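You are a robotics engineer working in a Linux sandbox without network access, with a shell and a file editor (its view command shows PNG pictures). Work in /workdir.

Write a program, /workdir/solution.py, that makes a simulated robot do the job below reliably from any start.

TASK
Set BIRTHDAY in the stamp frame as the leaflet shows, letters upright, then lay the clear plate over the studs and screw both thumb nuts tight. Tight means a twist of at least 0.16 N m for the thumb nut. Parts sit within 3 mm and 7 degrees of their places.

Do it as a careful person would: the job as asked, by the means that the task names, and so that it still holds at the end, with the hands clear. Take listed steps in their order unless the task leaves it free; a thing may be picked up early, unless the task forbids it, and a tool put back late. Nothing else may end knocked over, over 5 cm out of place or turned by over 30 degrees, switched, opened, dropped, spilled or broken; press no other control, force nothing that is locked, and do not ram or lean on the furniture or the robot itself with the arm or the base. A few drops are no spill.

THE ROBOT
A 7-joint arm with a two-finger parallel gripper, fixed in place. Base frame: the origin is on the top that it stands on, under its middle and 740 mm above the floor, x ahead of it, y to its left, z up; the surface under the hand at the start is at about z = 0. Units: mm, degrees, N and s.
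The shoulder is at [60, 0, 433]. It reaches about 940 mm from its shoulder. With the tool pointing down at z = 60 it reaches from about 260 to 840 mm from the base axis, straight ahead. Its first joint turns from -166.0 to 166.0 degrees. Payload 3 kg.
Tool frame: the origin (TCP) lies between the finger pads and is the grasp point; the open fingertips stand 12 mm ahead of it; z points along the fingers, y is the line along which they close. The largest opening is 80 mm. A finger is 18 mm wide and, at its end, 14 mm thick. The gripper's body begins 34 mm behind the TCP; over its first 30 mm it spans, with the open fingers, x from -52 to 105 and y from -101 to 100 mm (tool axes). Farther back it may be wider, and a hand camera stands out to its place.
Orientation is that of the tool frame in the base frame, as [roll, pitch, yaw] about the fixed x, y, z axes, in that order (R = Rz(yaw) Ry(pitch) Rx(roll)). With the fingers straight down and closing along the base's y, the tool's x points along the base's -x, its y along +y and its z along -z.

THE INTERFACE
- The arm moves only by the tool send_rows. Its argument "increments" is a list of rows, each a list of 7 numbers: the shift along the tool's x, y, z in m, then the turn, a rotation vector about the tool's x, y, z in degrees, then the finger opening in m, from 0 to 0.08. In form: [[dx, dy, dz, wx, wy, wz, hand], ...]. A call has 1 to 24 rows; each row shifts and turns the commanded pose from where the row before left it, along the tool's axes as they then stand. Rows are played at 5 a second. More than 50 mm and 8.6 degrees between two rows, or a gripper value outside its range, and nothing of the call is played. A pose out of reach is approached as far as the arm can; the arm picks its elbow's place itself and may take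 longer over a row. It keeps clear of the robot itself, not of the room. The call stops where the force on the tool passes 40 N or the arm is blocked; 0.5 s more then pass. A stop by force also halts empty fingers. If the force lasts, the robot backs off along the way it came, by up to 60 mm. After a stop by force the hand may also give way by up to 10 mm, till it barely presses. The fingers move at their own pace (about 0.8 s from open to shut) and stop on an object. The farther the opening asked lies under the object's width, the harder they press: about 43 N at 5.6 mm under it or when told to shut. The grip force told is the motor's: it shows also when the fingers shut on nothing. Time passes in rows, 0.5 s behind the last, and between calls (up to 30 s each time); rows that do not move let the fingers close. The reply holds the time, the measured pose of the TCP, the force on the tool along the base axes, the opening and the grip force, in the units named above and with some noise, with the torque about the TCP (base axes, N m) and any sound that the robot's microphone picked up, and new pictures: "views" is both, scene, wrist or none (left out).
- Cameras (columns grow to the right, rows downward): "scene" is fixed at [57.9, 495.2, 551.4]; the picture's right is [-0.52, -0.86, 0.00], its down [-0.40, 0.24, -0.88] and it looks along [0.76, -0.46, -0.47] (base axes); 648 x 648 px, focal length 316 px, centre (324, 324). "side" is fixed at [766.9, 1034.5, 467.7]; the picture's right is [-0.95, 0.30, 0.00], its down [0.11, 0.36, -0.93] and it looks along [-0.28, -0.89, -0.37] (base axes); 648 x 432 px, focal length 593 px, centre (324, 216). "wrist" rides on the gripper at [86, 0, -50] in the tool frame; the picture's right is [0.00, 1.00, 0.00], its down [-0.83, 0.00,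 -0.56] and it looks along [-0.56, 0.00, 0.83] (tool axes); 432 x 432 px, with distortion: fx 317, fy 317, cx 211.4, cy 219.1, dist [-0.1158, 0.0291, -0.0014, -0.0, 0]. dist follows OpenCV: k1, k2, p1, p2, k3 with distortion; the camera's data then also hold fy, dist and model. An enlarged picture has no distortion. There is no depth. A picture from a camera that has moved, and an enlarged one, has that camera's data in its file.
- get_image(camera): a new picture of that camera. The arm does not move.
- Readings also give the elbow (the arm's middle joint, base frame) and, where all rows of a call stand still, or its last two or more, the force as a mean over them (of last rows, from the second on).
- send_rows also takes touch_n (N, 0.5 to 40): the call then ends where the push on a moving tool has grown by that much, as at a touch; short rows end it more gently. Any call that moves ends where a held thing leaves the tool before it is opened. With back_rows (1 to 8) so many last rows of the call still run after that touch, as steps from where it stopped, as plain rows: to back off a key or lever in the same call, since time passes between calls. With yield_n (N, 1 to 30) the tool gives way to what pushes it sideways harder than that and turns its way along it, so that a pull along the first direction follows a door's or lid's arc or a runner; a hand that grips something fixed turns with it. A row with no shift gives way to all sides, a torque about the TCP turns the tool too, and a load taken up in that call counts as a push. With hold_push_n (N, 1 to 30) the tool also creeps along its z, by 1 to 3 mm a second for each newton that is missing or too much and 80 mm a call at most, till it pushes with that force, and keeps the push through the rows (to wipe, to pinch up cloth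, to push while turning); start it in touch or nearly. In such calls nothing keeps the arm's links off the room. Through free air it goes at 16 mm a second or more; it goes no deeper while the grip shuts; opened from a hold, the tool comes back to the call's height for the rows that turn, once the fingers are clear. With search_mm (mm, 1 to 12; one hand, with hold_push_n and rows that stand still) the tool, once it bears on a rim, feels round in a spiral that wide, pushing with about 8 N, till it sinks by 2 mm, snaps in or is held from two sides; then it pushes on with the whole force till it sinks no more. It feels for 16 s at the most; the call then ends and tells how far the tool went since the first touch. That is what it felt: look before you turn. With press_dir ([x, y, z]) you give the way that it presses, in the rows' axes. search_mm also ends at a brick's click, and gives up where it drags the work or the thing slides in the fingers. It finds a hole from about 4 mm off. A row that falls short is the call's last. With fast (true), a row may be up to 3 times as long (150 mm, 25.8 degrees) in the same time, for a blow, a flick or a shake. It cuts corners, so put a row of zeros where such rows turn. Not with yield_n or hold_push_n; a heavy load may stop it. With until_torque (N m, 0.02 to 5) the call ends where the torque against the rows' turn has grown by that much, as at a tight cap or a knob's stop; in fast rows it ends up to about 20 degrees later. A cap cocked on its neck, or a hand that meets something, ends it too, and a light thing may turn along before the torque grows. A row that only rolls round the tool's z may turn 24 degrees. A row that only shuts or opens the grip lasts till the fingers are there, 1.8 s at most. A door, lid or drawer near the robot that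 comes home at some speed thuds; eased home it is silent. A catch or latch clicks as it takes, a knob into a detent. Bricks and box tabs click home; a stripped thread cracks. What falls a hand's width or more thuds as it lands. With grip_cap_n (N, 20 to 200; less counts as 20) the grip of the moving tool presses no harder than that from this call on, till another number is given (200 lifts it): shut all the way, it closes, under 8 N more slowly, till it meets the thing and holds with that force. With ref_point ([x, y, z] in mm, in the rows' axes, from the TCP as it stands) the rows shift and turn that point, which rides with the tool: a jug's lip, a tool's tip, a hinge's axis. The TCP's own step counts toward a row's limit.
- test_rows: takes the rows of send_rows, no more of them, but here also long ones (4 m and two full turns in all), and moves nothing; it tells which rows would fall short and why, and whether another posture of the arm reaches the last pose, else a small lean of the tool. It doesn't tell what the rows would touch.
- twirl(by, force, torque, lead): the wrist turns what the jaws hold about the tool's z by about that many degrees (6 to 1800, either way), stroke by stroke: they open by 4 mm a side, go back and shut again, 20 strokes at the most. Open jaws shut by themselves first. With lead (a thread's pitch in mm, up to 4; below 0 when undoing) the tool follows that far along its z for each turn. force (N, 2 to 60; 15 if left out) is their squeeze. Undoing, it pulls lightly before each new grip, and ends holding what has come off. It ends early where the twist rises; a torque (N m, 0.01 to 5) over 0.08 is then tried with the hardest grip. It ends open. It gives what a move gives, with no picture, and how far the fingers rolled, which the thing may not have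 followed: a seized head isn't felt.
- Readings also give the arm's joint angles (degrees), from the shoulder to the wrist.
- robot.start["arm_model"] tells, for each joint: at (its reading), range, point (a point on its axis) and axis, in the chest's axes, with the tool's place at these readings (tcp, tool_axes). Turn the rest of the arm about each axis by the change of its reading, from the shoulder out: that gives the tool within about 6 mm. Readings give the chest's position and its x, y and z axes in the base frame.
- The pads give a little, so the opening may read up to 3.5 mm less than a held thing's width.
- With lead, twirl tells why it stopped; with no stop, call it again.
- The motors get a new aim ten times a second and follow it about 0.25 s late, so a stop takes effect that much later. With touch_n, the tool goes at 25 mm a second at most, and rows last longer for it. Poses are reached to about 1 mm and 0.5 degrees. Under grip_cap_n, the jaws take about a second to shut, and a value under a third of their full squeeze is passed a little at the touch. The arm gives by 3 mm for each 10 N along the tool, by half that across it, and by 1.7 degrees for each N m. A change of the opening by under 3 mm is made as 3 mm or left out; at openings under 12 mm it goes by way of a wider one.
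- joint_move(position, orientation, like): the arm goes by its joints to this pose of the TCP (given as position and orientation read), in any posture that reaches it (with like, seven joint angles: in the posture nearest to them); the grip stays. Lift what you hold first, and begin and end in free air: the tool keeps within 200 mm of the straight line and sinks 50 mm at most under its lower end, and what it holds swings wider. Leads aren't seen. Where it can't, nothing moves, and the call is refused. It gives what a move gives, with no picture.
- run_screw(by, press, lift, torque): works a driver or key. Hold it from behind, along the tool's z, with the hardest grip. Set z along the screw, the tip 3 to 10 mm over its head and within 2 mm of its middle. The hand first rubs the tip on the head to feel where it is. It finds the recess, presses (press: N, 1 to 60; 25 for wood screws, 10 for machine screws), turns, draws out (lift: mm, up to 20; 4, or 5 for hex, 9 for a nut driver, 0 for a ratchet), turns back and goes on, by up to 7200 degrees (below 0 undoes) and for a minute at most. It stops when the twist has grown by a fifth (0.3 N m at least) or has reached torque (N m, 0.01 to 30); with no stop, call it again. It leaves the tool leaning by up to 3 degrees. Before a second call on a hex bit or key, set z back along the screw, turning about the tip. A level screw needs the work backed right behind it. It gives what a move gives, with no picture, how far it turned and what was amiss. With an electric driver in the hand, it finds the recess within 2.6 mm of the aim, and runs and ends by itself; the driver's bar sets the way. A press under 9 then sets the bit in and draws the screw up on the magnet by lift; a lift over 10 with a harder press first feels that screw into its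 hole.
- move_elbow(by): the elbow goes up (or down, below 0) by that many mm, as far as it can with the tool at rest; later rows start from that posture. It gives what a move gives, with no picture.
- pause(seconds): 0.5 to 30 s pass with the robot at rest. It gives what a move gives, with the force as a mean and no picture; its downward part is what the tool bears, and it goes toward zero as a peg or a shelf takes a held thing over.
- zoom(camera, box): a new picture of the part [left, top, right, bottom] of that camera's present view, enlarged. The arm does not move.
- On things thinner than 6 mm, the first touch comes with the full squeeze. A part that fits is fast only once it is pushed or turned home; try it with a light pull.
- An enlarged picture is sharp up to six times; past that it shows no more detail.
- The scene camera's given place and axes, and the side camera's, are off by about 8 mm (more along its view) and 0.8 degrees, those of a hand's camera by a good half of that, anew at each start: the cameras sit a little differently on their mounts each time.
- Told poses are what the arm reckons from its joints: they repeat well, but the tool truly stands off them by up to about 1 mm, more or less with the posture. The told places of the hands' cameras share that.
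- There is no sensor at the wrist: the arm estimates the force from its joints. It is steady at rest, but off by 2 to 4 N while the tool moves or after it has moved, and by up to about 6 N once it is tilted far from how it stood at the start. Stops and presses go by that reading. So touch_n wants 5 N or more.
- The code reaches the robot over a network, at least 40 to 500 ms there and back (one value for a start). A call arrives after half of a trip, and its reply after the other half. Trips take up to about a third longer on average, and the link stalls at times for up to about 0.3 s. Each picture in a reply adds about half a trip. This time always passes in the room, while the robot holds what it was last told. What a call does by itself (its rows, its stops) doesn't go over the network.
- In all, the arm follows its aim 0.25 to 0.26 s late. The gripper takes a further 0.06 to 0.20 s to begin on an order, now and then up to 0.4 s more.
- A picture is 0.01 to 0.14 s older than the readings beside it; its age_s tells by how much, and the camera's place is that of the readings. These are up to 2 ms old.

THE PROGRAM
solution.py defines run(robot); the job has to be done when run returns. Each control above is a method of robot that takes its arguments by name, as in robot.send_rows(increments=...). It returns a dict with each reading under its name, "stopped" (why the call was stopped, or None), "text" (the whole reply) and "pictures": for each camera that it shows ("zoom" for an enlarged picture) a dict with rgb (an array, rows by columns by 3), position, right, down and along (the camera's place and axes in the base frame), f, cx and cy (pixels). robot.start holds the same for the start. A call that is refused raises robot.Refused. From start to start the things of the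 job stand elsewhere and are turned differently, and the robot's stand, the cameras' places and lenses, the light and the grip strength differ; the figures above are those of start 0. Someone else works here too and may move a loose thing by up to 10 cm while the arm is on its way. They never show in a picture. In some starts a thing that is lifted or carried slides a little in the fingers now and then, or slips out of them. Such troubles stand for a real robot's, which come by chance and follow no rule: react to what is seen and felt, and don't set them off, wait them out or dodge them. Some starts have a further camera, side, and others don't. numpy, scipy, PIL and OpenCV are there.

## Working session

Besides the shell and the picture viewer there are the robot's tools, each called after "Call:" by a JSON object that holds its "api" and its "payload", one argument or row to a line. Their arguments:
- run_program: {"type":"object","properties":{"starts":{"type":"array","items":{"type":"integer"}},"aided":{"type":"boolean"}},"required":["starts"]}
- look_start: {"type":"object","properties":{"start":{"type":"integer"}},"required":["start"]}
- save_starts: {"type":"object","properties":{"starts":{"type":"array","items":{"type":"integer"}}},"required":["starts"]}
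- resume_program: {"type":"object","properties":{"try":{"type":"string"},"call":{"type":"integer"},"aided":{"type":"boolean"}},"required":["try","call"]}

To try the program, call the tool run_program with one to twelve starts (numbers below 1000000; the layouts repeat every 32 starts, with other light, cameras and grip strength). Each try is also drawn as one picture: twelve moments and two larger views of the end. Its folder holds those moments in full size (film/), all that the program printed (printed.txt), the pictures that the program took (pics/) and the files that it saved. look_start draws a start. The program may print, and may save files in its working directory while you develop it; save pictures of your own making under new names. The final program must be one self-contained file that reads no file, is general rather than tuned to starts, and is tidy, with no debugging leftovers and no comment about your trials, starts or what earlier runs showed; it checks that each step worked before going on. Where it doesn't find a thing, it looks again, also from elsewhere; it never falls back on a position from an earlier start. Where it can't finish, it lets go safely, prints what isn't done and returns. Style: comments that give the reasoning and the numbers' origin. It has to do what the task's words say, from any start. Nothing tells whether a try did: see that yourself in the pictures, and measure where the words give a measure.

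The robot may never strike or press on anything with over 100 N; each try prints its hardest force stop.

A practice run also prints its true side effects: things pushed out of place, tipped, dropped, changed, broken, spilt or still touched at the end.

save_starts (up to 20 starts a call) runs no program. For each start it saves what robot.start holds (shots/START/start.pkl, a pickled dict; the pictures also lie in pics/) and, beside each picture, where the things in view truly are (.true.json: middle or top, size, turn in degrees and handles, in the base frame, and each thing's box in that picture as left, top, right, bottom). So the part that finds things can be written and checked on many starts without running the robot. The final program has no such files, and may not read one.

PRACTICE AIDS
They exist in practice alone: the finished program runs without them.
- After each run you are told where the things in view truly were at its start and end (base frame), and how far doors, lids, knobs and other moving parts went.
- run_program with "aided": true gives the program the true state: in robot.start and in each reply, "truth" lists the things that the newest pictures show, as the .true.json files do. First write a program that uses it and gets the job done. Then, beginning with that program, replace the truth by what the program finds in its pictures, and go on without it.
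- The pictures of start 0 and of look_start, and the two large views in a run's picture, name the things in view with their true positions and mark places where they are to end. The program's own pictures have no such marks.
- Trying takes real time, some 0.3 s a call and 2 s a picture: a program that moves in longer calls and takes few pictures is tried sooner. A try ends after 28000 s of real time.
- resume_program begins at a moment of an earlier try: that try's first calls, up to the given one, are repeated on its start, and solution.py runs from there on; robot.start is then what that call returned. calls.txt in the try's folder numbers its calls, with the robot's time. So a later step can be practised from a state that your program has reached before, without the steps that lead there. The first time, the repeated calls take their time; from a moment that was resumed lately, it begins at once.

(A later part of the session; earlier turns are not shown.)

```bash
cd /workdir && cat src/g_start.py src/h_bench.py
```

```text
# ---------------------------------------------------------------- getting to know the place
HIGH = 380.0    # the fingers then pass over all that stands on the table; the leaflet is 265 high


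def frame_sightings(arm):
    """Likely places of the frame, each with the camera and picture that show it."""
    found = [(score, name, view, T) for name, picture in arm.robot.start['pictures'].items()
             for view in [View(picture)] for score, T in frame_candidates(view)]
    for _, name, view, T in sorted(found, key=lambda f: -f[0])[:5]:
        yield name, view, T
    # The hand starts near the job. It looks all round from there, then from nearer the base.
    start = within(arm.T[:3, 3], 380, 520)
    for spot in (start, within(start, 380, 380)):
        spot[2] = HIGH
        arm.straight(at_height(arm.aim, HIGH), 40)
        for roll in (0, 55, 105, -55, -110, -160):
            arm.swing(pose(spot, hand(azimuth(spot) - roll)))
            view = arm.picture()
            for _, T in frame_candidates(view)[:2]:
                yield 'wrist', view, T
            # The arm may have been in the fixed camera's way.
            if roll in (105, -160):
                view = View(arm.robot.get_image(camera='scene')['pictures']['scene'])
                for _, T in frame_candidates(view)[:2]:
                    yield 'scene', view, T


def find_frame(arm):
    """The frame's rough pose, seen from close by."""
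    for name, view, guess in frame_sightings(arm):
        box = view.box_round(apply(guess, [(-110, 0, 0), (110, 0, 0)]), 35)
        if box is None or name == 'wrist' and norm(view.told[:3, 3] - (arm.T @ arm.camera)[:3, 3]) > 5:
            continue
        T = match_sockets(View(arm.robot.zoom(camera=name, box=box)['pictures']['zoom']), guess, 40, 6)
        dbg('sighting', name, guess[:3, 3], T if T is None else T[:3, 3])
        if T is None:
            continue
        arm.straight(at_height(arm.aim, HIGH), 40)
        over = vantage(T[:3, 3], 0, 300, 22)
        arm.swing(reachable(at_height(over, HIGH)), 0)
        arm.swing(over)
        view = arm.zoom(apply(T, [(-110, 0, 0), (110, 0, 0)]), 50)
        T = view and match_sockets(view, T, 60, 9)
        if T is not None:
            return at_height(T, FRAME_TOP)
    raise Trouble('the stamp frame is not to be seen')


def calibrate(arm, frame):
    """Measures the hand camera's mounting on the frame's sockets, and returns the frame's pose.

    The told mounting is off by some 5 mm and half a degree; a peg has 0.5 mm of play."""
    views = []
    for roll, distance, slant in ((0, 240, 35), (85, 200, 25), (0, 140, 30), (-90, 150, 30),
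                                  (-170, 200, 20), (-90, 260, 35)):
        arm.swing(vantage(frame[:3, 3], roll, distance, slant), 2)
        view = arm.zoom(apply(frame, [(-70, 0, 0), (70, 0, 0)]), 22)
        match = view and match_sockets(view, frame, 14, 3)
        if match is not None:
            views.append((view, match))
    if len(views) < 4:
        raise Trouble('the sockets showed in only %d of 6 views' % len(views))
    frame, arm.mount, miss = fit_mount(views, frame)
    dbg('FRAME', frame[:3, 3], yaw_of(frame), 'mount', arm.mount[:3, 3], turn_between(np.eye(4), arm.mount), 'miss', miss, len(views))
    for view, _ in views:
        view.T = view.told @ arm.mount
    return numbers_in_front([view for view, _ in views], frame)


# ---------------------------------------------------------------- keeping track of the parts
WORD = 'BIRTHDAY'
# Six wide views cover the work area round the frame; these are their middles in its axes.
OVERLOOK = ((80, -140), (-140, -140), (-360, -140), (-360, 100), (-140, 100), (80, 100))


class Bench:
    """What is known of the table and the things on it."""

    def __init__(self, arm, frame):
        self.arm, self.room = arm, Room()
        self.home = frame       # the frame's pose at the start, the numbers at -y
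        self.frame = Frame('frame')
        self.started = {}       # the studs that hold their nuts, and where they were felt
        self.pegs = [Peg(letter) for letter in WORD]
        self.nuts = [Nut('first nut', 'nut'), Nut('second nut', 'nut')]
        self.plate = Plate('plate')
        self.parts = self.pegs + self.nuts + [self.plate]
        self.leads = []         # (paint, point) of patches that may be parts
        self.load = None        # the part in the fingers

    @property
    def filled(self):
        """The sockets that hold their pegs."""
        return [k for k, peg in enumerate(self.pegs) if peg in self.frame.riders]

    def put(self, part, T):
        """Notes where a part is; None where that isn't known."""
        part.T = T
        if T is not None:
            part.last, part.upset = apply(T, part.middle), T[2, 2] < 0.999
        self.room.put(part.name, [] if T is None or part in self.frame.riders else part.boxes(T))
        for rider, own in part.riders.items():
            self.put(rider, None if T is None else T @ own)

    def mount(self, part, T):
        """Notes that the part sits on the frame at T, or with None that it no longer does."""
        if T is None:
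            del self.frame.riders[part]
        else:
            self.frame.riders[part] = inv(self.frame.T) @ T
        self.put(part, T)
        self.put(self.frame, self.frame.T)

    def travel(self, T, opening=None):
        """Takes the hand to the pose by a clear way, and in a posture that leaves it room to turn."""
        arm = self.arm
        load = self.load and self.load.outline(self.load.held)
        gap = arm.gap if self.load else max(arm.gap, opening or 0)
        arrived = arm.follow(self.room.route(arm.aim, T, gap, load) + [T], opening)
        if arm.twisted if arrived else arm.stop == OUT_OF_REACH:
            dbg('UNTWIST', arm.reply['joint angles'])
            height = 190 if min(self.room.away(P[:3, 3], 'leaflets') for P in (arm.T, T)) > 300 else HIGH
            if arm.straight(reachable(at_height(arm.aim, max(arm.aim[2, 3], height))), 30) or arm.T[2, 3] > height - 40:
                arm.untwist(reachable(at_height(T, max(T[2, 3], height))))
            arrived = arm.follow(self.room.route(arm.aim, T, gap, load) + [T], opening)
        if not arrived:
            raise Trouble('the arm was stopped: ' + arm.stop)

    def overlook(self, roll=0.0, shift=0.0):
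        """Wide pictures of the whole work area, from above the leaflet's height."""
        arm, views = self.arm, []
        arm.straight(reachable(at_height(arm.aim, max(arm.aim[2, 3], 330))), 40)
        for x, y in OVERLOOK:
            point = apply(self.home, (x + shift, y - abs(shift), -FRAME_TOP))
            T = reachable(looking_at(point, hand(azimuth(point) - roll, 15), 400, 28), 25)
            # The wall stands some 380 mm behind the frame.
            T = reachable(shifted(T, -self.home[:3, 1] * max(apply(inv(self.home), T[:3, 3])[1] - 200, 0)))
            if arm.swing(T):
                views.append(arm.picture())
        if len(views) < 3:
            raise Trouble('the arm was stopped on its look round')
        return views

    def survey(self):
        views = self.overlook()
        # The table in front of the frame is mostly bare, so its colour tells the camera's cast.
        patches = [view.flatten(self.home @ pose((-80, -140, -FRAME_TOP)), (200, 70), 4) for view in views]
        table = np.vstack([image[shown] for image, shown in patches]) + 1.0
        table = table[table.max(1) < 250]
        self.arm.gain[:] = TABLE_COLOUR / np.median(table / table[:, 1:2], 0)
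        self.furnish(Plan(views, self.home))
        self.note_leads(views)
        # Parts that stand upright are known by their marks, so these are settled first.
        for fallen, part in itertools.product((False, True), self.parts):
            self.follow_leads(part, 0, fallen)
        self.bound_table()

    def bound_table(self):
        """The floor looks like the table. So that is trusted to reach, along and across the wall,
        only as far as things stand on it. The last 100 mm before the leaflet are left to the hand."""
        into = inv(self.leaflet)
        known = apply(into, np.vstack([(0, 0, 0), self.home[:3, 3]] + [part.last for part in self.parts if part.T is not None]))
        bare = apply(into, self.bare)[:, :2]
        self.bare = self.bare[((bare > known.min(0)[:2]) & (bare < (known[:, 0].max(), -100))).all(1)]

    def furnish(self, plan):
        """Fills the room with what stands round the frame."""
        room, floor = self.room, at_height(self.home, 0)
        room.put('holder', [block(floor, 236, 68, 13), block(floor, 223, 57, HOLDER_RIM),
                            block(floor, 279, 24, 8), block(floor, 267, 10, 11)])
        self.put(self.frame, self.home)
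        rack, board, leaflet = plan.wooden(RACK_SIZE), plan.wooden(BOARD_SIZE), plan.leaflet()
        if rack is not None:
            # The two spare pegs stand in it.
            room.put('rack', [block(rack, *RACK_SIZE)])
            room.put('spares', [block(rack @ pose((*at, 0)), 22, 28, 39) for at in ((0, 33), (-40, -33))])
        if board is not None:
            room.put('board', [block(board, *BOARD_SIZE)] + [block(board @ pose((x, 0, 0)), 16, 60, RAIL_TOP) for x in (-115, 5)])
            self.plate.last = apply(board, (-55, 0, RAIL_TOP + 3))
        if leaflet is None:
            raise Trouble('the leaflet is not to be seen, so the hand cannot keep clear of it')
        self.leaflet = leaflet
        # Another kit's leaflet leans beside it, and the wall is right behind their tops.
        lean = leaflet @ pose(turn=rot('x', -np.degrees(np.arctan2(LEAFLET_DEPTH, LEAFLET_HEIGHT))))
        length = np.hypot(LEAFLET_DEPTH, LEAFLET_HEIGHT)
        room.put('leaflets', [box(lean, (-LEAFLET_WIDTH / 2 - 10, -3, 0), (LEAFLET_WIDTH / 2 + 10, 200, length)),
                              box(lean, (LEAFLET_WIDTH / 2 + 40, -20, 0), (900, 200, length))])
        room.put('wall', [box(leaflet, (-2000, LEAFLET_DEPTH, 0), (2000, 900, 2000))], edges=False)
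        # Whatever isn't bare table beyond the frame's right end belongs to the other kit.
        bare, seen = plan.bare()
        rows, columns = np.nonzero(cv2.morphologyEx((seen & ~bare).astype(np.uint8), cv2.MORPH_OPEN, np.ones((17, 17))))
        points = plan.points(columns, rows)
        local = apply(inv(floor), points)
        other = (local[:, 0] > 185) & (local[:, 1] > -120) & (room.distance(points, set(room.things) - {'stand'}) > 70)
        if other.any():
            room.put('other kit', [box(floor, (*local[other, :2].min(0) - 5, 0), (700, 300, 62))])
        rows, columns = np.nonzero(cv2.erode(cv2.medianBlur(bare.astype(np.uint8), 21), np.ones((31, 31)), borderValue=0)[::8, ::8])
        self.bare = plan.points(8 * columns, 8 * rows)

    def foreign(self, point):
        """Whether a patch of paint there belongs to a leaflet, the other kit or a spare peg."""
        return self.room.away(point, 'leaflets', 'wall', 'stand', 'other kit') < 0 or self.room.away(point, 'spares') < 2

    def note_leads(self, views, faint=False):
        """Gathers the patches of paint in wide pictures; those that more of them show come first."""
        groups = []
        for view, paint in itertools.product(views, PAINT):
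            for point, _ in paint_spots(view, paint, faint=faint):
                if self.foreign(point) or radius(point) > 950:
                    continue
                same = [points for kind, points in groups if kind == paint and norm(points[0] - point) < 25]
                same[0].append(point) if same else groups.append((paint, [point]))
        self.leads = [(paint, np.median(points, 0)) for paint, points in sorted(groups, key=lambda g: -len(g[1]))]
        dbg('leads', [(k, len(p), apply(inv(self.home), p[0])[:2].astype(int).tolist()) for k, p in groups])

    def taken(self, point, slack, paint=None):
        """Whether a known peg or nut is at that point; with `paint`, one that may show in it."""
        return any(part.T is not None and norm((part.last - point)[:2]) < slack
                   for part in self.pegs + self.nuts if paint in (None, part.paint, ALIKE.get(part.paint)))

    def viewpoint(self, point, distance, attempt):
        """A clear pose over the point; each attempt looks from another side."""
        rolls = np.roll((0, -90, 90, -170), -attempt)
        for roll in rolls:
            T = vantage(point, roll, distance, 27, 135)
            if self.room.clearance(T, self.arm.gap) > 20:
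                return T
        return vantage(point, 0, 400, 27)

    def confirm(self, part):
        """The pose of a known part as it is seen from here, or None where it has gone."""
        if part is self.frame:
            return self.read_frame(part.T)
        view = self.arm.zoom(part.last, part.reach)
        return view and part.as_known(view)

    def recognise(self, part, point, view=None):
        """The pose of a peg or nut that stands upright near the point, or None."""
        view = view or self.arm.zoom(point, part.reach)
        if view is None:
            return None
        floors = self.room.floors(point, 16) + [*part.perches] * bool(self.room.away(point * (1, 1, 0), 'holder') < 10)
        return next((T for floor in floors for T in [part.upright(view, point, floor)] if T is not None), None)

    def examine(self, part, point, attempt):
        """The pose of the part, however it lies, from pictures of that point from three sides; or None."""
        views = []
        for side in range(6):
            if len(views) == 3 or side - len(views) == 4:
                break
            self.travel(self.viewpoint(point, 170, attempt + side))
            view = self.arm.zoom(point, part.reach + 6)
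            T = view and self.recognise(part, point, view)
            if T is not None:
                return T
            mask = view and part.spot(view, point)
            if mask is not None and all(norm(view.eye - other.eye) > 50 for other in views):
                views.append(view)
                point = view.on_level(np.argwhere(mask).mean(0)[::-1], point[2])
        # Where two paints are alike, the better fit decides what lies there.
        rival = next((other for other in self.pegs + self.nuts if other.paint == ALIKE.get(part.paint)), None)
        fits = []
        for kind in filter(None, (part, rival)):
            sights = [(view, mask) for view in views for mask in [kind.spot(view, point)] if mask is not None]
            fits.append(kind.fallen(sights) if len(sights) > 1 else (None, 0))
        keep('fallen%d' % self.arm.robot.n, (part.name, [plain(view) for view in views], point, fits))
        T, score = fits[0]
        if score < 0.55 or score < fits[-1][1]:
            return None
        if T[2, 2] < 0.99:
            return T
        # It stands on something else. Only its marks tell which way round.
        poses = (part.upright(view, T[:3, 3], part.floor(T)) for view in views)
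        return next((T for T in poses if T is not None), None)

    def read_frame(self, guess):
        """The frame's pose from the letters in it, which are sought round the guess; or None."""
        seats = {k: socket(guess, k)[:3, 3] for k in self.filled}
        view = self.arm.zoom(list(seats.values()), 24)
        letters = {k: view and read_letter(view, WORD[k], seat, 10, True) for k, seat in seats.items()}
        letters = {k: T[:3, 3] for k, T in letters.items() if T is not None and abs(yaw_of(inv(guess) @ T)) < 20}
        if len(letters) < 3:
            return None
        # The letters' height is seen to a millimetre; on the table and in the holder it is known.
        seen = np.median([p[2] for p in letters.values()])
        top = next((z for z in (PEG_HEIGHT, FRAME_TOP + PEG_TOP) if abs(seen - z) < 3), seen)
        along, middle = np.polyfit(SOCKET_X[list(letters)], view.on_level(view.project(list(letters.values())), top), 1)
        dbg('   word', list(letters), 'seen %.1f' % seen, 'scale %.3f' % norm(along), middle)
        if abs(norm(along) - 1) > 0.06:
            return None
        # On the table, pegs that no plate holds down are pushed up.
        top = FRAME_SIZE[2] if top == PEG_HEIGHT and not self.frame.clamped else top - PEG_TOP
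        return flat(*middle[:2], top, np.degrees(np.arctan2(along[1], along[0])))

    def scan(self, point, attempt, distance=240):
        """Looks down on the point and notes the missing parts that stand round it. Returns each
        missing part's patches of paint."""
        self.travel(self.viewpoint(point, distance, attempt))
        view, patches = self.arm.picture(), {}
        for part in self.pegs + self.nuts:
            if part.T is not None or part is self.load:
                continue
            spots = [p for p, _ in paint_spots(view, part.paint, faint=attempt > 1)]
            # Glare can bleach a part's top, so the point itself is tried, too.
            spots += [p for paint, p in self.leads if paint == part.paint and norm(p - point) < 5
                      and all(norm(p - q) > 20 for q in spots)]
            patches[part] = [spot for spot in sorted(spots, key=lambda p: norm(p - point)) if norm(spot - point) < 0.6 * distance
                             and not self.foreign(spot) and view.shows(view.project(spot), 25)]
            for spot in patches[part]:
                if part.T is None and not self.taken(spot, 16, part.paint):
                    self.note(part, self.recognise(part, spot))
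        return patches

    def note(self, part, T):
        """Notes a peg or nut that was found, unless it is a known one or a spare: brown shows as orange."""
        if T is not None and not self.taken(apply(T, part.middle), 10) \
                and self.room.away(apply(T, part.bodies[0].mean(0)), 'spares') > -1:
            self.put(part, T)
            dbg('found', part.name, apply(T, part.middle), round(yaw_of(T)), round(np.degrees(np.arccos(T[2, 2]))))

    def follow_leads(self, part, attempt, fallen=True):
        """Looks where the part was last and where its paint showed."""
        if part.T is not None:
            return
        if part is self.plate:
            return self.look_for_plate(attempt)
        if part is self.frame:
            return self.look_for_frame(attempt)
        examined = []
        for point in [part.last] * (part.last is not None) + [p for paint, p in self.leads if paint == part.paint]:
            if part.T is not None or point is not part.last and self.taken(point, 20, part.paint):
                continue
            for spot in self.scan(point, attempt, 300 if point is part.last else 240)[part]:
                if fallen and part.T is None and not self.taken(spot, 16, part.paint) \
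                        and all(norm(spot - p) > 20 for p in examined):
                    examined.append(spot)
                    self.note(part, self.examine(part, spot, attempt))

    def look_for_plate(self, attempt):
        plate = self.plate
        points = [] if plate.last is None else [plate.last]
        if attempt:
            points += [apply(self.home, (x, y, -20)) for x, y in OVERLOOK]
        for point in points:
            self.travel(self.viewpoint(point, 300, attempt))
            rough = match_plate(self.arm.picture(), np.array([*point[:2], 20]), 130, 0.4)
            if rough is None:
                continue
            # It may lean on something, which only shows from several sides.
            views = []
            for side in range(3):
                self.travel(self.viewpoint(rough[:3, 3], 290, attempt + side))
                views += filter(None, [self.arm.zoom(apply(rough, plate.points), 30)])
            floors = (RAIL_TOP, *self.room.floors(rough[:3, 3], 0), *plate.perches)
            T = locate_plate(views, rough[:3, 3], [floor + 6 for floor in floors])
            keep('plate%d' % self.arm.robot.n, ([plain(view) for view in views], rough, T))
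            if T is not None:
                dbg('found plate', T[:3, 3], yaw_of(T), tilt_of(T))
                return self.put(plate, T)

    def look_for_frame(self, attempt):
        """Any one letter in it tells where to read the others."""
        frame, pegs = self.frame, [self.pegs[k] for k in self.filled]
        leads = [point for paint, point in self.leads if attempt and paint in [peg.paint for peg in pegs]]
        for point in [frame.last] + leads:
            self.scan(point, attempt, 280)
            guesses = [peg.T @ inv(frame.riders[peg]) for peg in pegs if peg.T is not None]
            self.put(frame, next((T for T in map(self.read_frame, guesses) if T is not None), None))
            if frame.T is not None:
                return

    def find(self, part):
        for attempt in range(4):
            if attempt and part.T is None and part is not self.plate:
                self.note_leads(self.overlook((0, 0, -70, 60)[attempt], (0, 0, 70, -70)[attempt]), attempt > 1)
            self.follow_leads(part, attempt)
        if part.T is None:
            raise Trouble('the %s is not to be seen' % part.name)

    def free_spot(self, part):
        """A place on the bare table, well within reach, with room for the part and the hand."""
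        room = np.minimum(self.room.distance(self.bare + 10 * UP, ('table', part.name)), 110)
        # A long part needs room at its ends, too, in one way of laying it at least.
        ends = [[side * 0.4 * np.ptp(part.points[:, 0]) * rot('z', yaw)[:, 0] for side in (-1, 0, 1)] for yaw in range(0, 180, 30)]
        away, nearest = KDTree(self.bare).query(self.bare + np.array(ends)[:, :, None])
        room = np.where(away < 12, room[nearest], 0).min(1).max(0)
        cost = -3 * room + np.array([2 * max(abs(radius(p) - 520) - 60, 0) + 0.2 * norm(p - part.last) for p in self.bare])
        if room[cost.argmin()] < 35:
            raise Trouble('there is no free place on the table')
        return self.bare[cost.argmin()]
```

```bash
cd /workdir && cat src/i_plan.py src/j_handle.py
```

```text
# ---------------------------------------------------------------- choosing grasps
# A place is a part's pose with a cost, and the angle that it is to be turned there, clockwise.
# A stance is the hand's pose and opening for one place.
Place = collections.namedtuple('Place', 'cost T span', defaults=[0])
Stance = collections.namedtuple('Stance', 'cost place tool opening')
Move = collections.namedtuple('Move', 'cost grasp start end')


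def worst(measure, tools, *arguments):
    """The highest of the measure's answers for these poses, or None if one of them is None."""
    answers = list(itertools.takewhile(lambda answer: answer is not None, (measure(T, *arguments) for T in tools)))
    return max(answers) if len(answers) == len(tools) else None


def as_it_lies(part, T, at):
    """The places at that point of the table in which the part is tilted as it is at T."""
    return [Place(0, part.standing(rot('z', yaw) @ T[:3, :3], at)) for yaw in range(0, 360, 30)]


class Planner:
    """Finds the cheapest grasp for taking a part from one place to another. A cost of 1 stands
    for a lean of 40 degrees, or for 3 mm of clearance where 5 are wanted."""

    def __init__(self, room, part, grasps=None):
        self.room, self.part, self.but = room, part, (part.name,)
        self.grasps = grasps or part.grasps
        self.known = {}

    def strain(self, tool):
        """The cost of a pose for the arm, or None where it can't be had."""
        # Leaning by more than 53 degrees, the hand's body would be on the table.
        if tool[2, 2] > -0.6:
            return None
        spare = min(reserve(tool), reserve(shifted(tool, self.part.hover * UP)))
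        roll = lean_and_roll(tool)[1]
        margin = min(roll - ROLL_RANGE[0], ROLL_RANGE[1] - roll)
        if spare < 0 or margin < 0:
            return None
        # A grasp that failed counts twice, and once against all that close the same way.
        failures = sum(1 + (norm((T - tool)[:3, 3]) < 5 and norm(turn_between(T, tool)) < 15) for T in self.part.failed
                       if norm((T - tool)[:3, 3]) < 25 and abs(T[:3, 1] @ tool[:3, 1]) > 0.94)
        # Leaning with the wrist straight or bent back, the forearm may spin round to its stop.
        lean = tilt_of(tool) * (1 if nominal_joints(tool)[5] > 10 else 1.6)
        return lean / 40 + max(15 - spare, 0) / 20 + max(20 - margin, 0) / 40 + failures

    def crowding(self, tool, width):
        """The cost of what stands round the hand and the opening that goes with it, or None."""
        best = None
        for play, cost in ((6, 0.0), (3, 0.6)):
            opening = width + 2 * play
            # The fingertips may come close to what is under them, but want room at their sides.
            clear = self.room.clearance(shifted(tool, 3 * UP), opening, self.but)
            if clear < 0.5 or min(self.room.clearance(tool, gap, self.but) for gap in (opening, width)) < 0.7:
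                continue
            cost += max(5 - clear, 0) / 2
            if best is None or cost < best[0]:
                best = cost, opening
            if cost < 0.6:
                break
        return best

    def options(self, places):
        """For each grasp, its stances at these places by the arm's cost alone, cheapest first."""
        key = id(places)
            table = {}
            for place in places:
                turned = np.array([place.T @ flat(0, 0, 0, -a) for a in np.arange(0, place.span + 1, 22.5)])
                for k, grip in enumerate(self.grasps):
                    tools = turned @ grip.tool
                    strain = worst(self.strain, tools)
                    if strain is not None:
                        table.setdefault(k, []).append((place.cost + strain, place, tools))
            self.known[key] = places, {k: sorted(rows, key=lambda r: r[0]) for k, rows in table.items()}, {}
        return self.known[key][1:]

    def stance(self, k, places):
        table, stances = self.options(places)
        if k not in stances:
            best = None
            for cost, place, tools in table.get(k, ()):
                if best and cost >= best.cost:
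                    break
                crowding = worst(self.crowding, tools, self.grasps[k].width)
                if crowding and (best is None or cost + crowding[0] < best.cost):
                    best = Stance(cost + crowding[0], place, tools[0], crowding[1])
            stances[k] = best
        return stances[k]

    def cheapest(self, sources, targets):
        starts, ends = self.options(sources)[0], self.options(targets)[0]
        grasps, best = self.grasps, None
        for least, k in sorted((grasps[k].cost + starts[k][0][0] + ends[k][0][0], k) for k in starts if k in ends):
            if best and least >= best.cost:
                break
            start = self.stance(k, sources)
            end = start and self.stance(k, targets)
            if end and (best is None or grasps[k].cost + start.cost + end.cost < best.cost):
                best = Move(grasps[k].cost + start.cost + end.cost, grasps[k], start, end)
        return best

    def stages(self, at):
        """The ways to stand the part at that point of the table, and the ways to lay it there.
        Each is a list of places that come to the same."""
        part = self.part

        def ways(tips, yaws):
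            stages = [[Place(abs(angle - angles[0]) / 30, part.standing(
                rot('z', azimuth(at) + yaw) @ rot(axis, angle) @ rot('z', turn), at)) for angle in angles for turn in part.turns]
                for axis, *angles in tips for yaw in yaws]
            return [stage for stage in stages if self.room.distance(part.outline(stage[0].T), ('table', part.name)).min() > 12]

        return ways(part.stands, range(0, 360 // len(part.turns), 30)), ways(part.lies, range(0, 360, 90))

    def plan(self, goals, spot):
        """The next move or None, and whether it ends at a goal. If the part is upset, or no one grasp
        suits both ends, it first goes to the table at `spot()`."""
        direct = None if self.part.upset else self.cheapest(self.here, goals)
        if direct and direct.cost < 4.5:
            return direct, True
        cost, first = self.staged(goals, spot())
        # A second grasp takes time and is one more chance for a slip.
        return (direct, True) if direct and direct.cost < cost + 1 else (first, False)

    def staged(self, goals, at):
        """The cost of the way over that point of the table, and its first move or None."""
        part = self.part
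        upright, lying = self.stages(at)
        cost, first = self.by_way_of(upright, goals)
        if first and first.start.cost < 3:
            return cost, first
        # Where it is hemmed in or far off, it is safer just to get it out, though that leaves it
        # lying or takes a rough grasp.
        ways = [(0, cost, first), (0, *self.by_way_of(lying, sum(upright[::2], [])))]
        if part.paint and norm((part.last - at)[:2]) > 40:
            move = Planner(self.room, part, part.rough_grasps()).cheapest(self.here[:1], as_it_lies(part, part.T, at))
            ways.append((1.5, move and move.cost + 3, move))
        return min(((extra + move.start.cost, cost, move) for extra, cost, move in ways if move),
                   key=lambda way: way[0], default=(0, np.inf, None))[1:]

    def here(self):
        return [Place(0, self.part.T @ flat(0, 0, 0, turn)) for turn in self.part.turns]

    def by_way_of(self, stages, goals):
        ways = []
        for stage in stages:
            first = self.cheapest(self.here, stage)
            second = first and self.cheapest(stage, goals)
            if second:
                ways.append((first.cost + second.cost, first))
        return min(ways, key=lambda way: way[0], default=(np.inf, None))

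    def slide(self):
        """The hand's poses for sliding the plate, with the shut fingertips on it, by the shortest
        straight way to where it lies flat with room for a finger on each side; or None."""
        plate, room, but = self.part, self.room, ('table', self.part.name)
        level = flat(*plate.last[:2], 6, yaw_of(plate.T))
        outline = plate.outline(level)
        fingers = apply(level, [[(x + dx, y, -3) for dx in (-12, 0, 12) for y in (-35, -26, -17, 17, 26, 35)]
                                for x in range(-55, 56, 10)])

        def overlap(shift):
            """How many points of its outline, which lie 4 mm apart, are inside other things."""
            return (room.distance(outline + shift, but) < -1).sum()

        def hand_poses(way, length):
            for pitch, turn in itertools.product((0, -15, 15), (90, 270, 0, 180)):
                axes = hand(yaw_of(level) + turn, pitch)
                poses = [pose(level[:3, 3] + s * way - axes @ (0, 0, 12), axes) for s in range(0, length + 1, 4)]
                if worst(self.strain, poses[::-4]) is not None and all(room.clearance(T, 0, but) > 1 for T in poses[::2]):
                    yield poses

        # It may slide off what it leans on, but not run into anything.
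        ways = [(rot('z', angle)[:, 0], overlap(0)) for angle in range(0, 360, 3)]
        for length in range(4, 260, 4):
            ways = [(way, now) for way, before in ways for now in [overlap(length * way)] if now <= before]
            for way, now in ways:
                if length >= 16 and not now and any(room.distance(points + length * way, but).min() > 0 for points in fingers):
                    for poses in hand_poses(way, length):
                        return poses
        return None


# ---------------------------------------------------------------- picking up and putting down
def holds(arm, grip):
    """The pads give, so that the opening reads up to 3.5 mm less than the width. No part of a peg or
    a nut is thinner than 9 mm."""
    return arm.gap > (9 if grip.rough else grip.width) - 4


def pick(bench, part, move):
    """Grips the part and lifts it a little."""
    arm, start, width = bench.arm, move.start, move.grasp.width
    part.failed.append(start.tool)  # till it has worked
    bench.travel(shifted(start.tool, part.hover * UP), start.opening)
    # Someone may have moved it while the arm was on its way.
    bench.put(part, bench.confirm(part))
    if part.T is None:
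        raise Trouble('the %s is not where it was' % part.name)
    T = min((part.T @ flat(0, 0, 0, turn) for turn in part.turns), key=lambda T: norm(turn_between(T, start.place.T)))
    dbg('   seen off', T[:3, 3] - start.place.T[:3, 3], turn_between(start.place.T, T))
    if norm(T[:3, 3] - start.place.T[:3, 3]) > 5 or norm(turn_between(T, start.place.T)) > 8:
        raise Trouble('the %s has moved' % part.name)
    tool = T @ move.grasp.tool
    # From 22 mm up the fingertips still clear the part.
    if not arm.trim(shifted(tool, 22 * UP), 0.4):
        raise Trouble('the hand met something over the ' + part.name)
    depth = arm.T[2, 3] - tool[2, 3]
    short = depth - arm.feel_down(depth, 8, (depth - 2, depth))
    if short > 3:
        bench.put(part, None)
        raise Trouble('the fingers met something %.0f mm short of the %s' % (short, part.name))
    arm.grip(0, grip_cap_n=part.squeeze)
    bench.put(part, None)
    if not holds(arm, move.grasp) or arm.gap > width + 2:
        arm.grip(start.opening)
        raise Trouble('the fingers closed to %.1f mm on the %s' % (arm.gap, part.name))
    # Closing, the pads centre the part and square it; the rest stays as it was seen.
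    nominal = inv(move.grasp.tool)
    off = inv(arm.T) @ T @ move.grasp.tool
    part.held = pose(off[:3, 3] * (1, 0, 1), rot('y', turn_between(np.eye(4), off)[1])) @ nominal
    part.grip, bench.load = move.grasp, part
    dbg('   gripped', part.name, 'off', off[:3, 3], turn_between(np.eye(4), off), 'gap', arm.gap)
    if not arm.rise(15):
        raise Trouble('the %s did not come up: %s' % (part.name, arm.stop))
    part.failed.clear()


def has_slid(bench):
    """Looks how the part sits in the fingers now, and notes it."""
    arm, part = bench.arm, bench.load
    if not holds(arm, part.grip):
        raise Trouble('the %s has left the fingers' % part.name)
    if part is bench.frame or part.grip.rough:
        return False    # it finds its place by feel
    view = arm.zoom(apply(arm.T @ part.held, part.points), 9)
    held, met = part.fit_held(view, arm.T, part.held) if view else (part.held, 0.0)
    middle = apply(part.held, part.bodies[0].mean(0))
    shift, ray = apply(held, part.bodies[0].mean(0)) - middle, unit(middle - CAMERA)
    pivot = turn_between(np.eye(4), held @ inv(part.held))[1]
    # The picture is good to 0.3 mm across its ray and 1.5 mm along it, and to a degree or two.
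    slid = met > 0.6 and (abs(np.cross(ray, shift)[1]) > 1.1 or abs(shift @ ray) > 4 or abs(pivot) > part.steady)
    dbg('   held', part.name, 'across %.2f y %.2f ray %.2f pivot %.1f met %.2f' % (np.cross(ray, shift)[1], shift[1], shift @ ray, pivot, met), 'SLID' if slid else '')
    keep('held%d' % arm.robot.n, (part.name, view and plain(view), arm.T, part.held, held, arm.gap))
    if slid:
        part.held = shifted(held, -np.clip(shift @ ray, -1.2, 1.2) * ray - (0, shift[1], 0))
    # The pads centre the part, so what shows beside their middle is the camera's own error.
    if met > 0.75 and abs(shift[1]) < 1.8:
        arm.mount = shifted(arm.mount, -shift[1] * arm.camera[1, :3])
    return slid


def stance_as_held(bench, places):
    part = bench.load
    return Planner(bench.room, part, [part.grip._replace(tool=inv(part.held))]).stance(0, places)


def carry(bench, end, places, height):
    """Brings the held part over its place. If it slides on the way, the stance is chosen anew."""
    for _ in range(4):
        bench.travel(shifted(end.place.T @ inv(bench.load.held), height * UP))
        if not has_slid(bench):
            return end
        end = stance_as_held(bench, places)
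        if end is None:
            break
    raise Trouble('the %s has slid too far in the fingers' % bench.load.name)


def let_go(bench, opening):
    arm, part = bench.arm, bench.load
    part.last = apply(arm.T @ part.held, part.middle)
    arm.grip(opening)
    bench.load = None


def put_down(bench, end):
    """Sets the held part on the table."""
    arm, part = bench.arm, bench.load
    bench.travel(shifted(end.place.T @ inv(part.held), 45 * UP))
    has_slid(bench)
    tool = end.place.T @ inv(part.held)
    if not arm.straight(shifted(tool, 8 * UP), 12, 1):
        raise Trouble('the %s met something on its way down' % part.name)
    arm.feel_down(arm.T[2, 3] - tool[2, 3] + 0.7, 6, (0, 10))
    let_go(bench, end.opening)
    # A part that was or is upset, or may have turned, has to be looked at anew.
    bench.put(part, None if part.upset or part.grip.rough or tilt_of(end.place.T) > 1 else end.place.T)
    arm.rise(30)


def drag(bench, part, poses):
    """Slides the hemmed-in plate into the open, with the shut fingertips pressed on its top."""
    arm = bench.arm
    dbg('DRAG', part.name, poses[0][:3, 3], (poses[-1] - poses[0])[:3, 3], len(poses))
    bench.travel(shifted(poses[0], 25 * UP), 0)
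    bench.put(part, None)
    part.failed.clear()
    arm.feel_down(arm.T[2, 3] - part.last[2] - 8, 6, (22, 99))
    if not arm.stop:
        raise Trouble('the fingertips did not meet the ' + part.name)
    for leg in np.array_split(poses[1:], len(poses) // 20 + 1):
        if not arm.play([at_height(T, arm.aim[2, 3]) for T in leg], hold_push_n=6, touch_n=18):
            break
        arm.aim = at_height(arm.aim, arm.T[2, 3])
    part.last += (arm.T - poses[0])[:3, 3] * (1, 1, 0)
    arm.rise(40)


def fetch(bench, part, goals):
    """Gets the part into the fingers with a grasp that suits one of the goals. Returns the stance there."""
    for _ in range(8):
        bench.find(part)
        planner = Planner(bench.room, part)
        move, final = planner.plan(goals, lambda: bench.free_spot(part))
        slide = part is bench.plate and part.last[2] < 14 and (move is None or len(part.failed) >= 2) and planner.slide()
        if slide:
            drag(bench, part, slide)
            continue
        # The room's boxes are generous, and the fingers stop at a touch: so at last the part is
        # tried where they nearly fit.
        for by in (3, 6, 9):
            move = move or Planner(bench.room.shrunk(by), part).staged(goals, bench.free_spot(part))[1]
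        if move is None:
            bench.put(part, None)   # it may have been seen wrongly
            raise Trouble('the %s cannot be gripped where it is' % part.name)
        dbg('MOVE', part.name, 'final' if final else 'stage', 'cost %.1f' % move.cost, 'width', move.grasp.width, 'ROUGH' * move.grasp.rough,
            'tool in part', move.grasp.tool[:3, 3], 'lean %d %d' % (tilt_of(move.start.tool), tilt_of(move.end.tool)),
            'start %.1f end %.1f place %.1f' % (move.start.cost, move.end.cost, move.end.place.cost), 'cpu %d' % _time.process_time())
        pick(bench, part, move)
        if final:
            return move.end
        put_down(bench, move.end)
    raise Trouble('the %s did not stay as it was put down' % part.name)


def recover(bench):
    """Frees the hand after a mishap: what it still holds goes to a free place on the table."""
    arm, part = bench.arm, bench.load
    if part and not holds(arm, part.grip):
        part.last = np.array([*arm.T[:2, 3], 15.0])
        bench.load = part = None
    if not part:
        arm.grip(max(arm.opening, arm.gap + 6 * (arm.opening == 0)))
    arm.rise(max(100 - arm.T[2, 3], 10))
    if part:
        at = bench.free_spot(part)
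        upright, lying = Planner(bench.room, part).stages(at)
        end = stance_as_held(bench, sum(upright, [])) or stance_as_held(bench, sum(lying, [])) \
            or stance_as_held(bench, as_it_lies(part, arm.T @ part.held, at))
        if end is None:
            raise Trouble('the %s cannot be put down as it is held' % part.name)
        put_down(bench, end)


def insist(bench, step, *arguments):
    """Tries a step again after a mishap, from what is then seen."""
    for attempt in range(8):
        try:
            if attempt:
                recover(bench)
            return step(bench, *arguments)
        except Trouble as trouble:
            dbg('TROUBLE', trouble)
            last = trouble
    raise last
```

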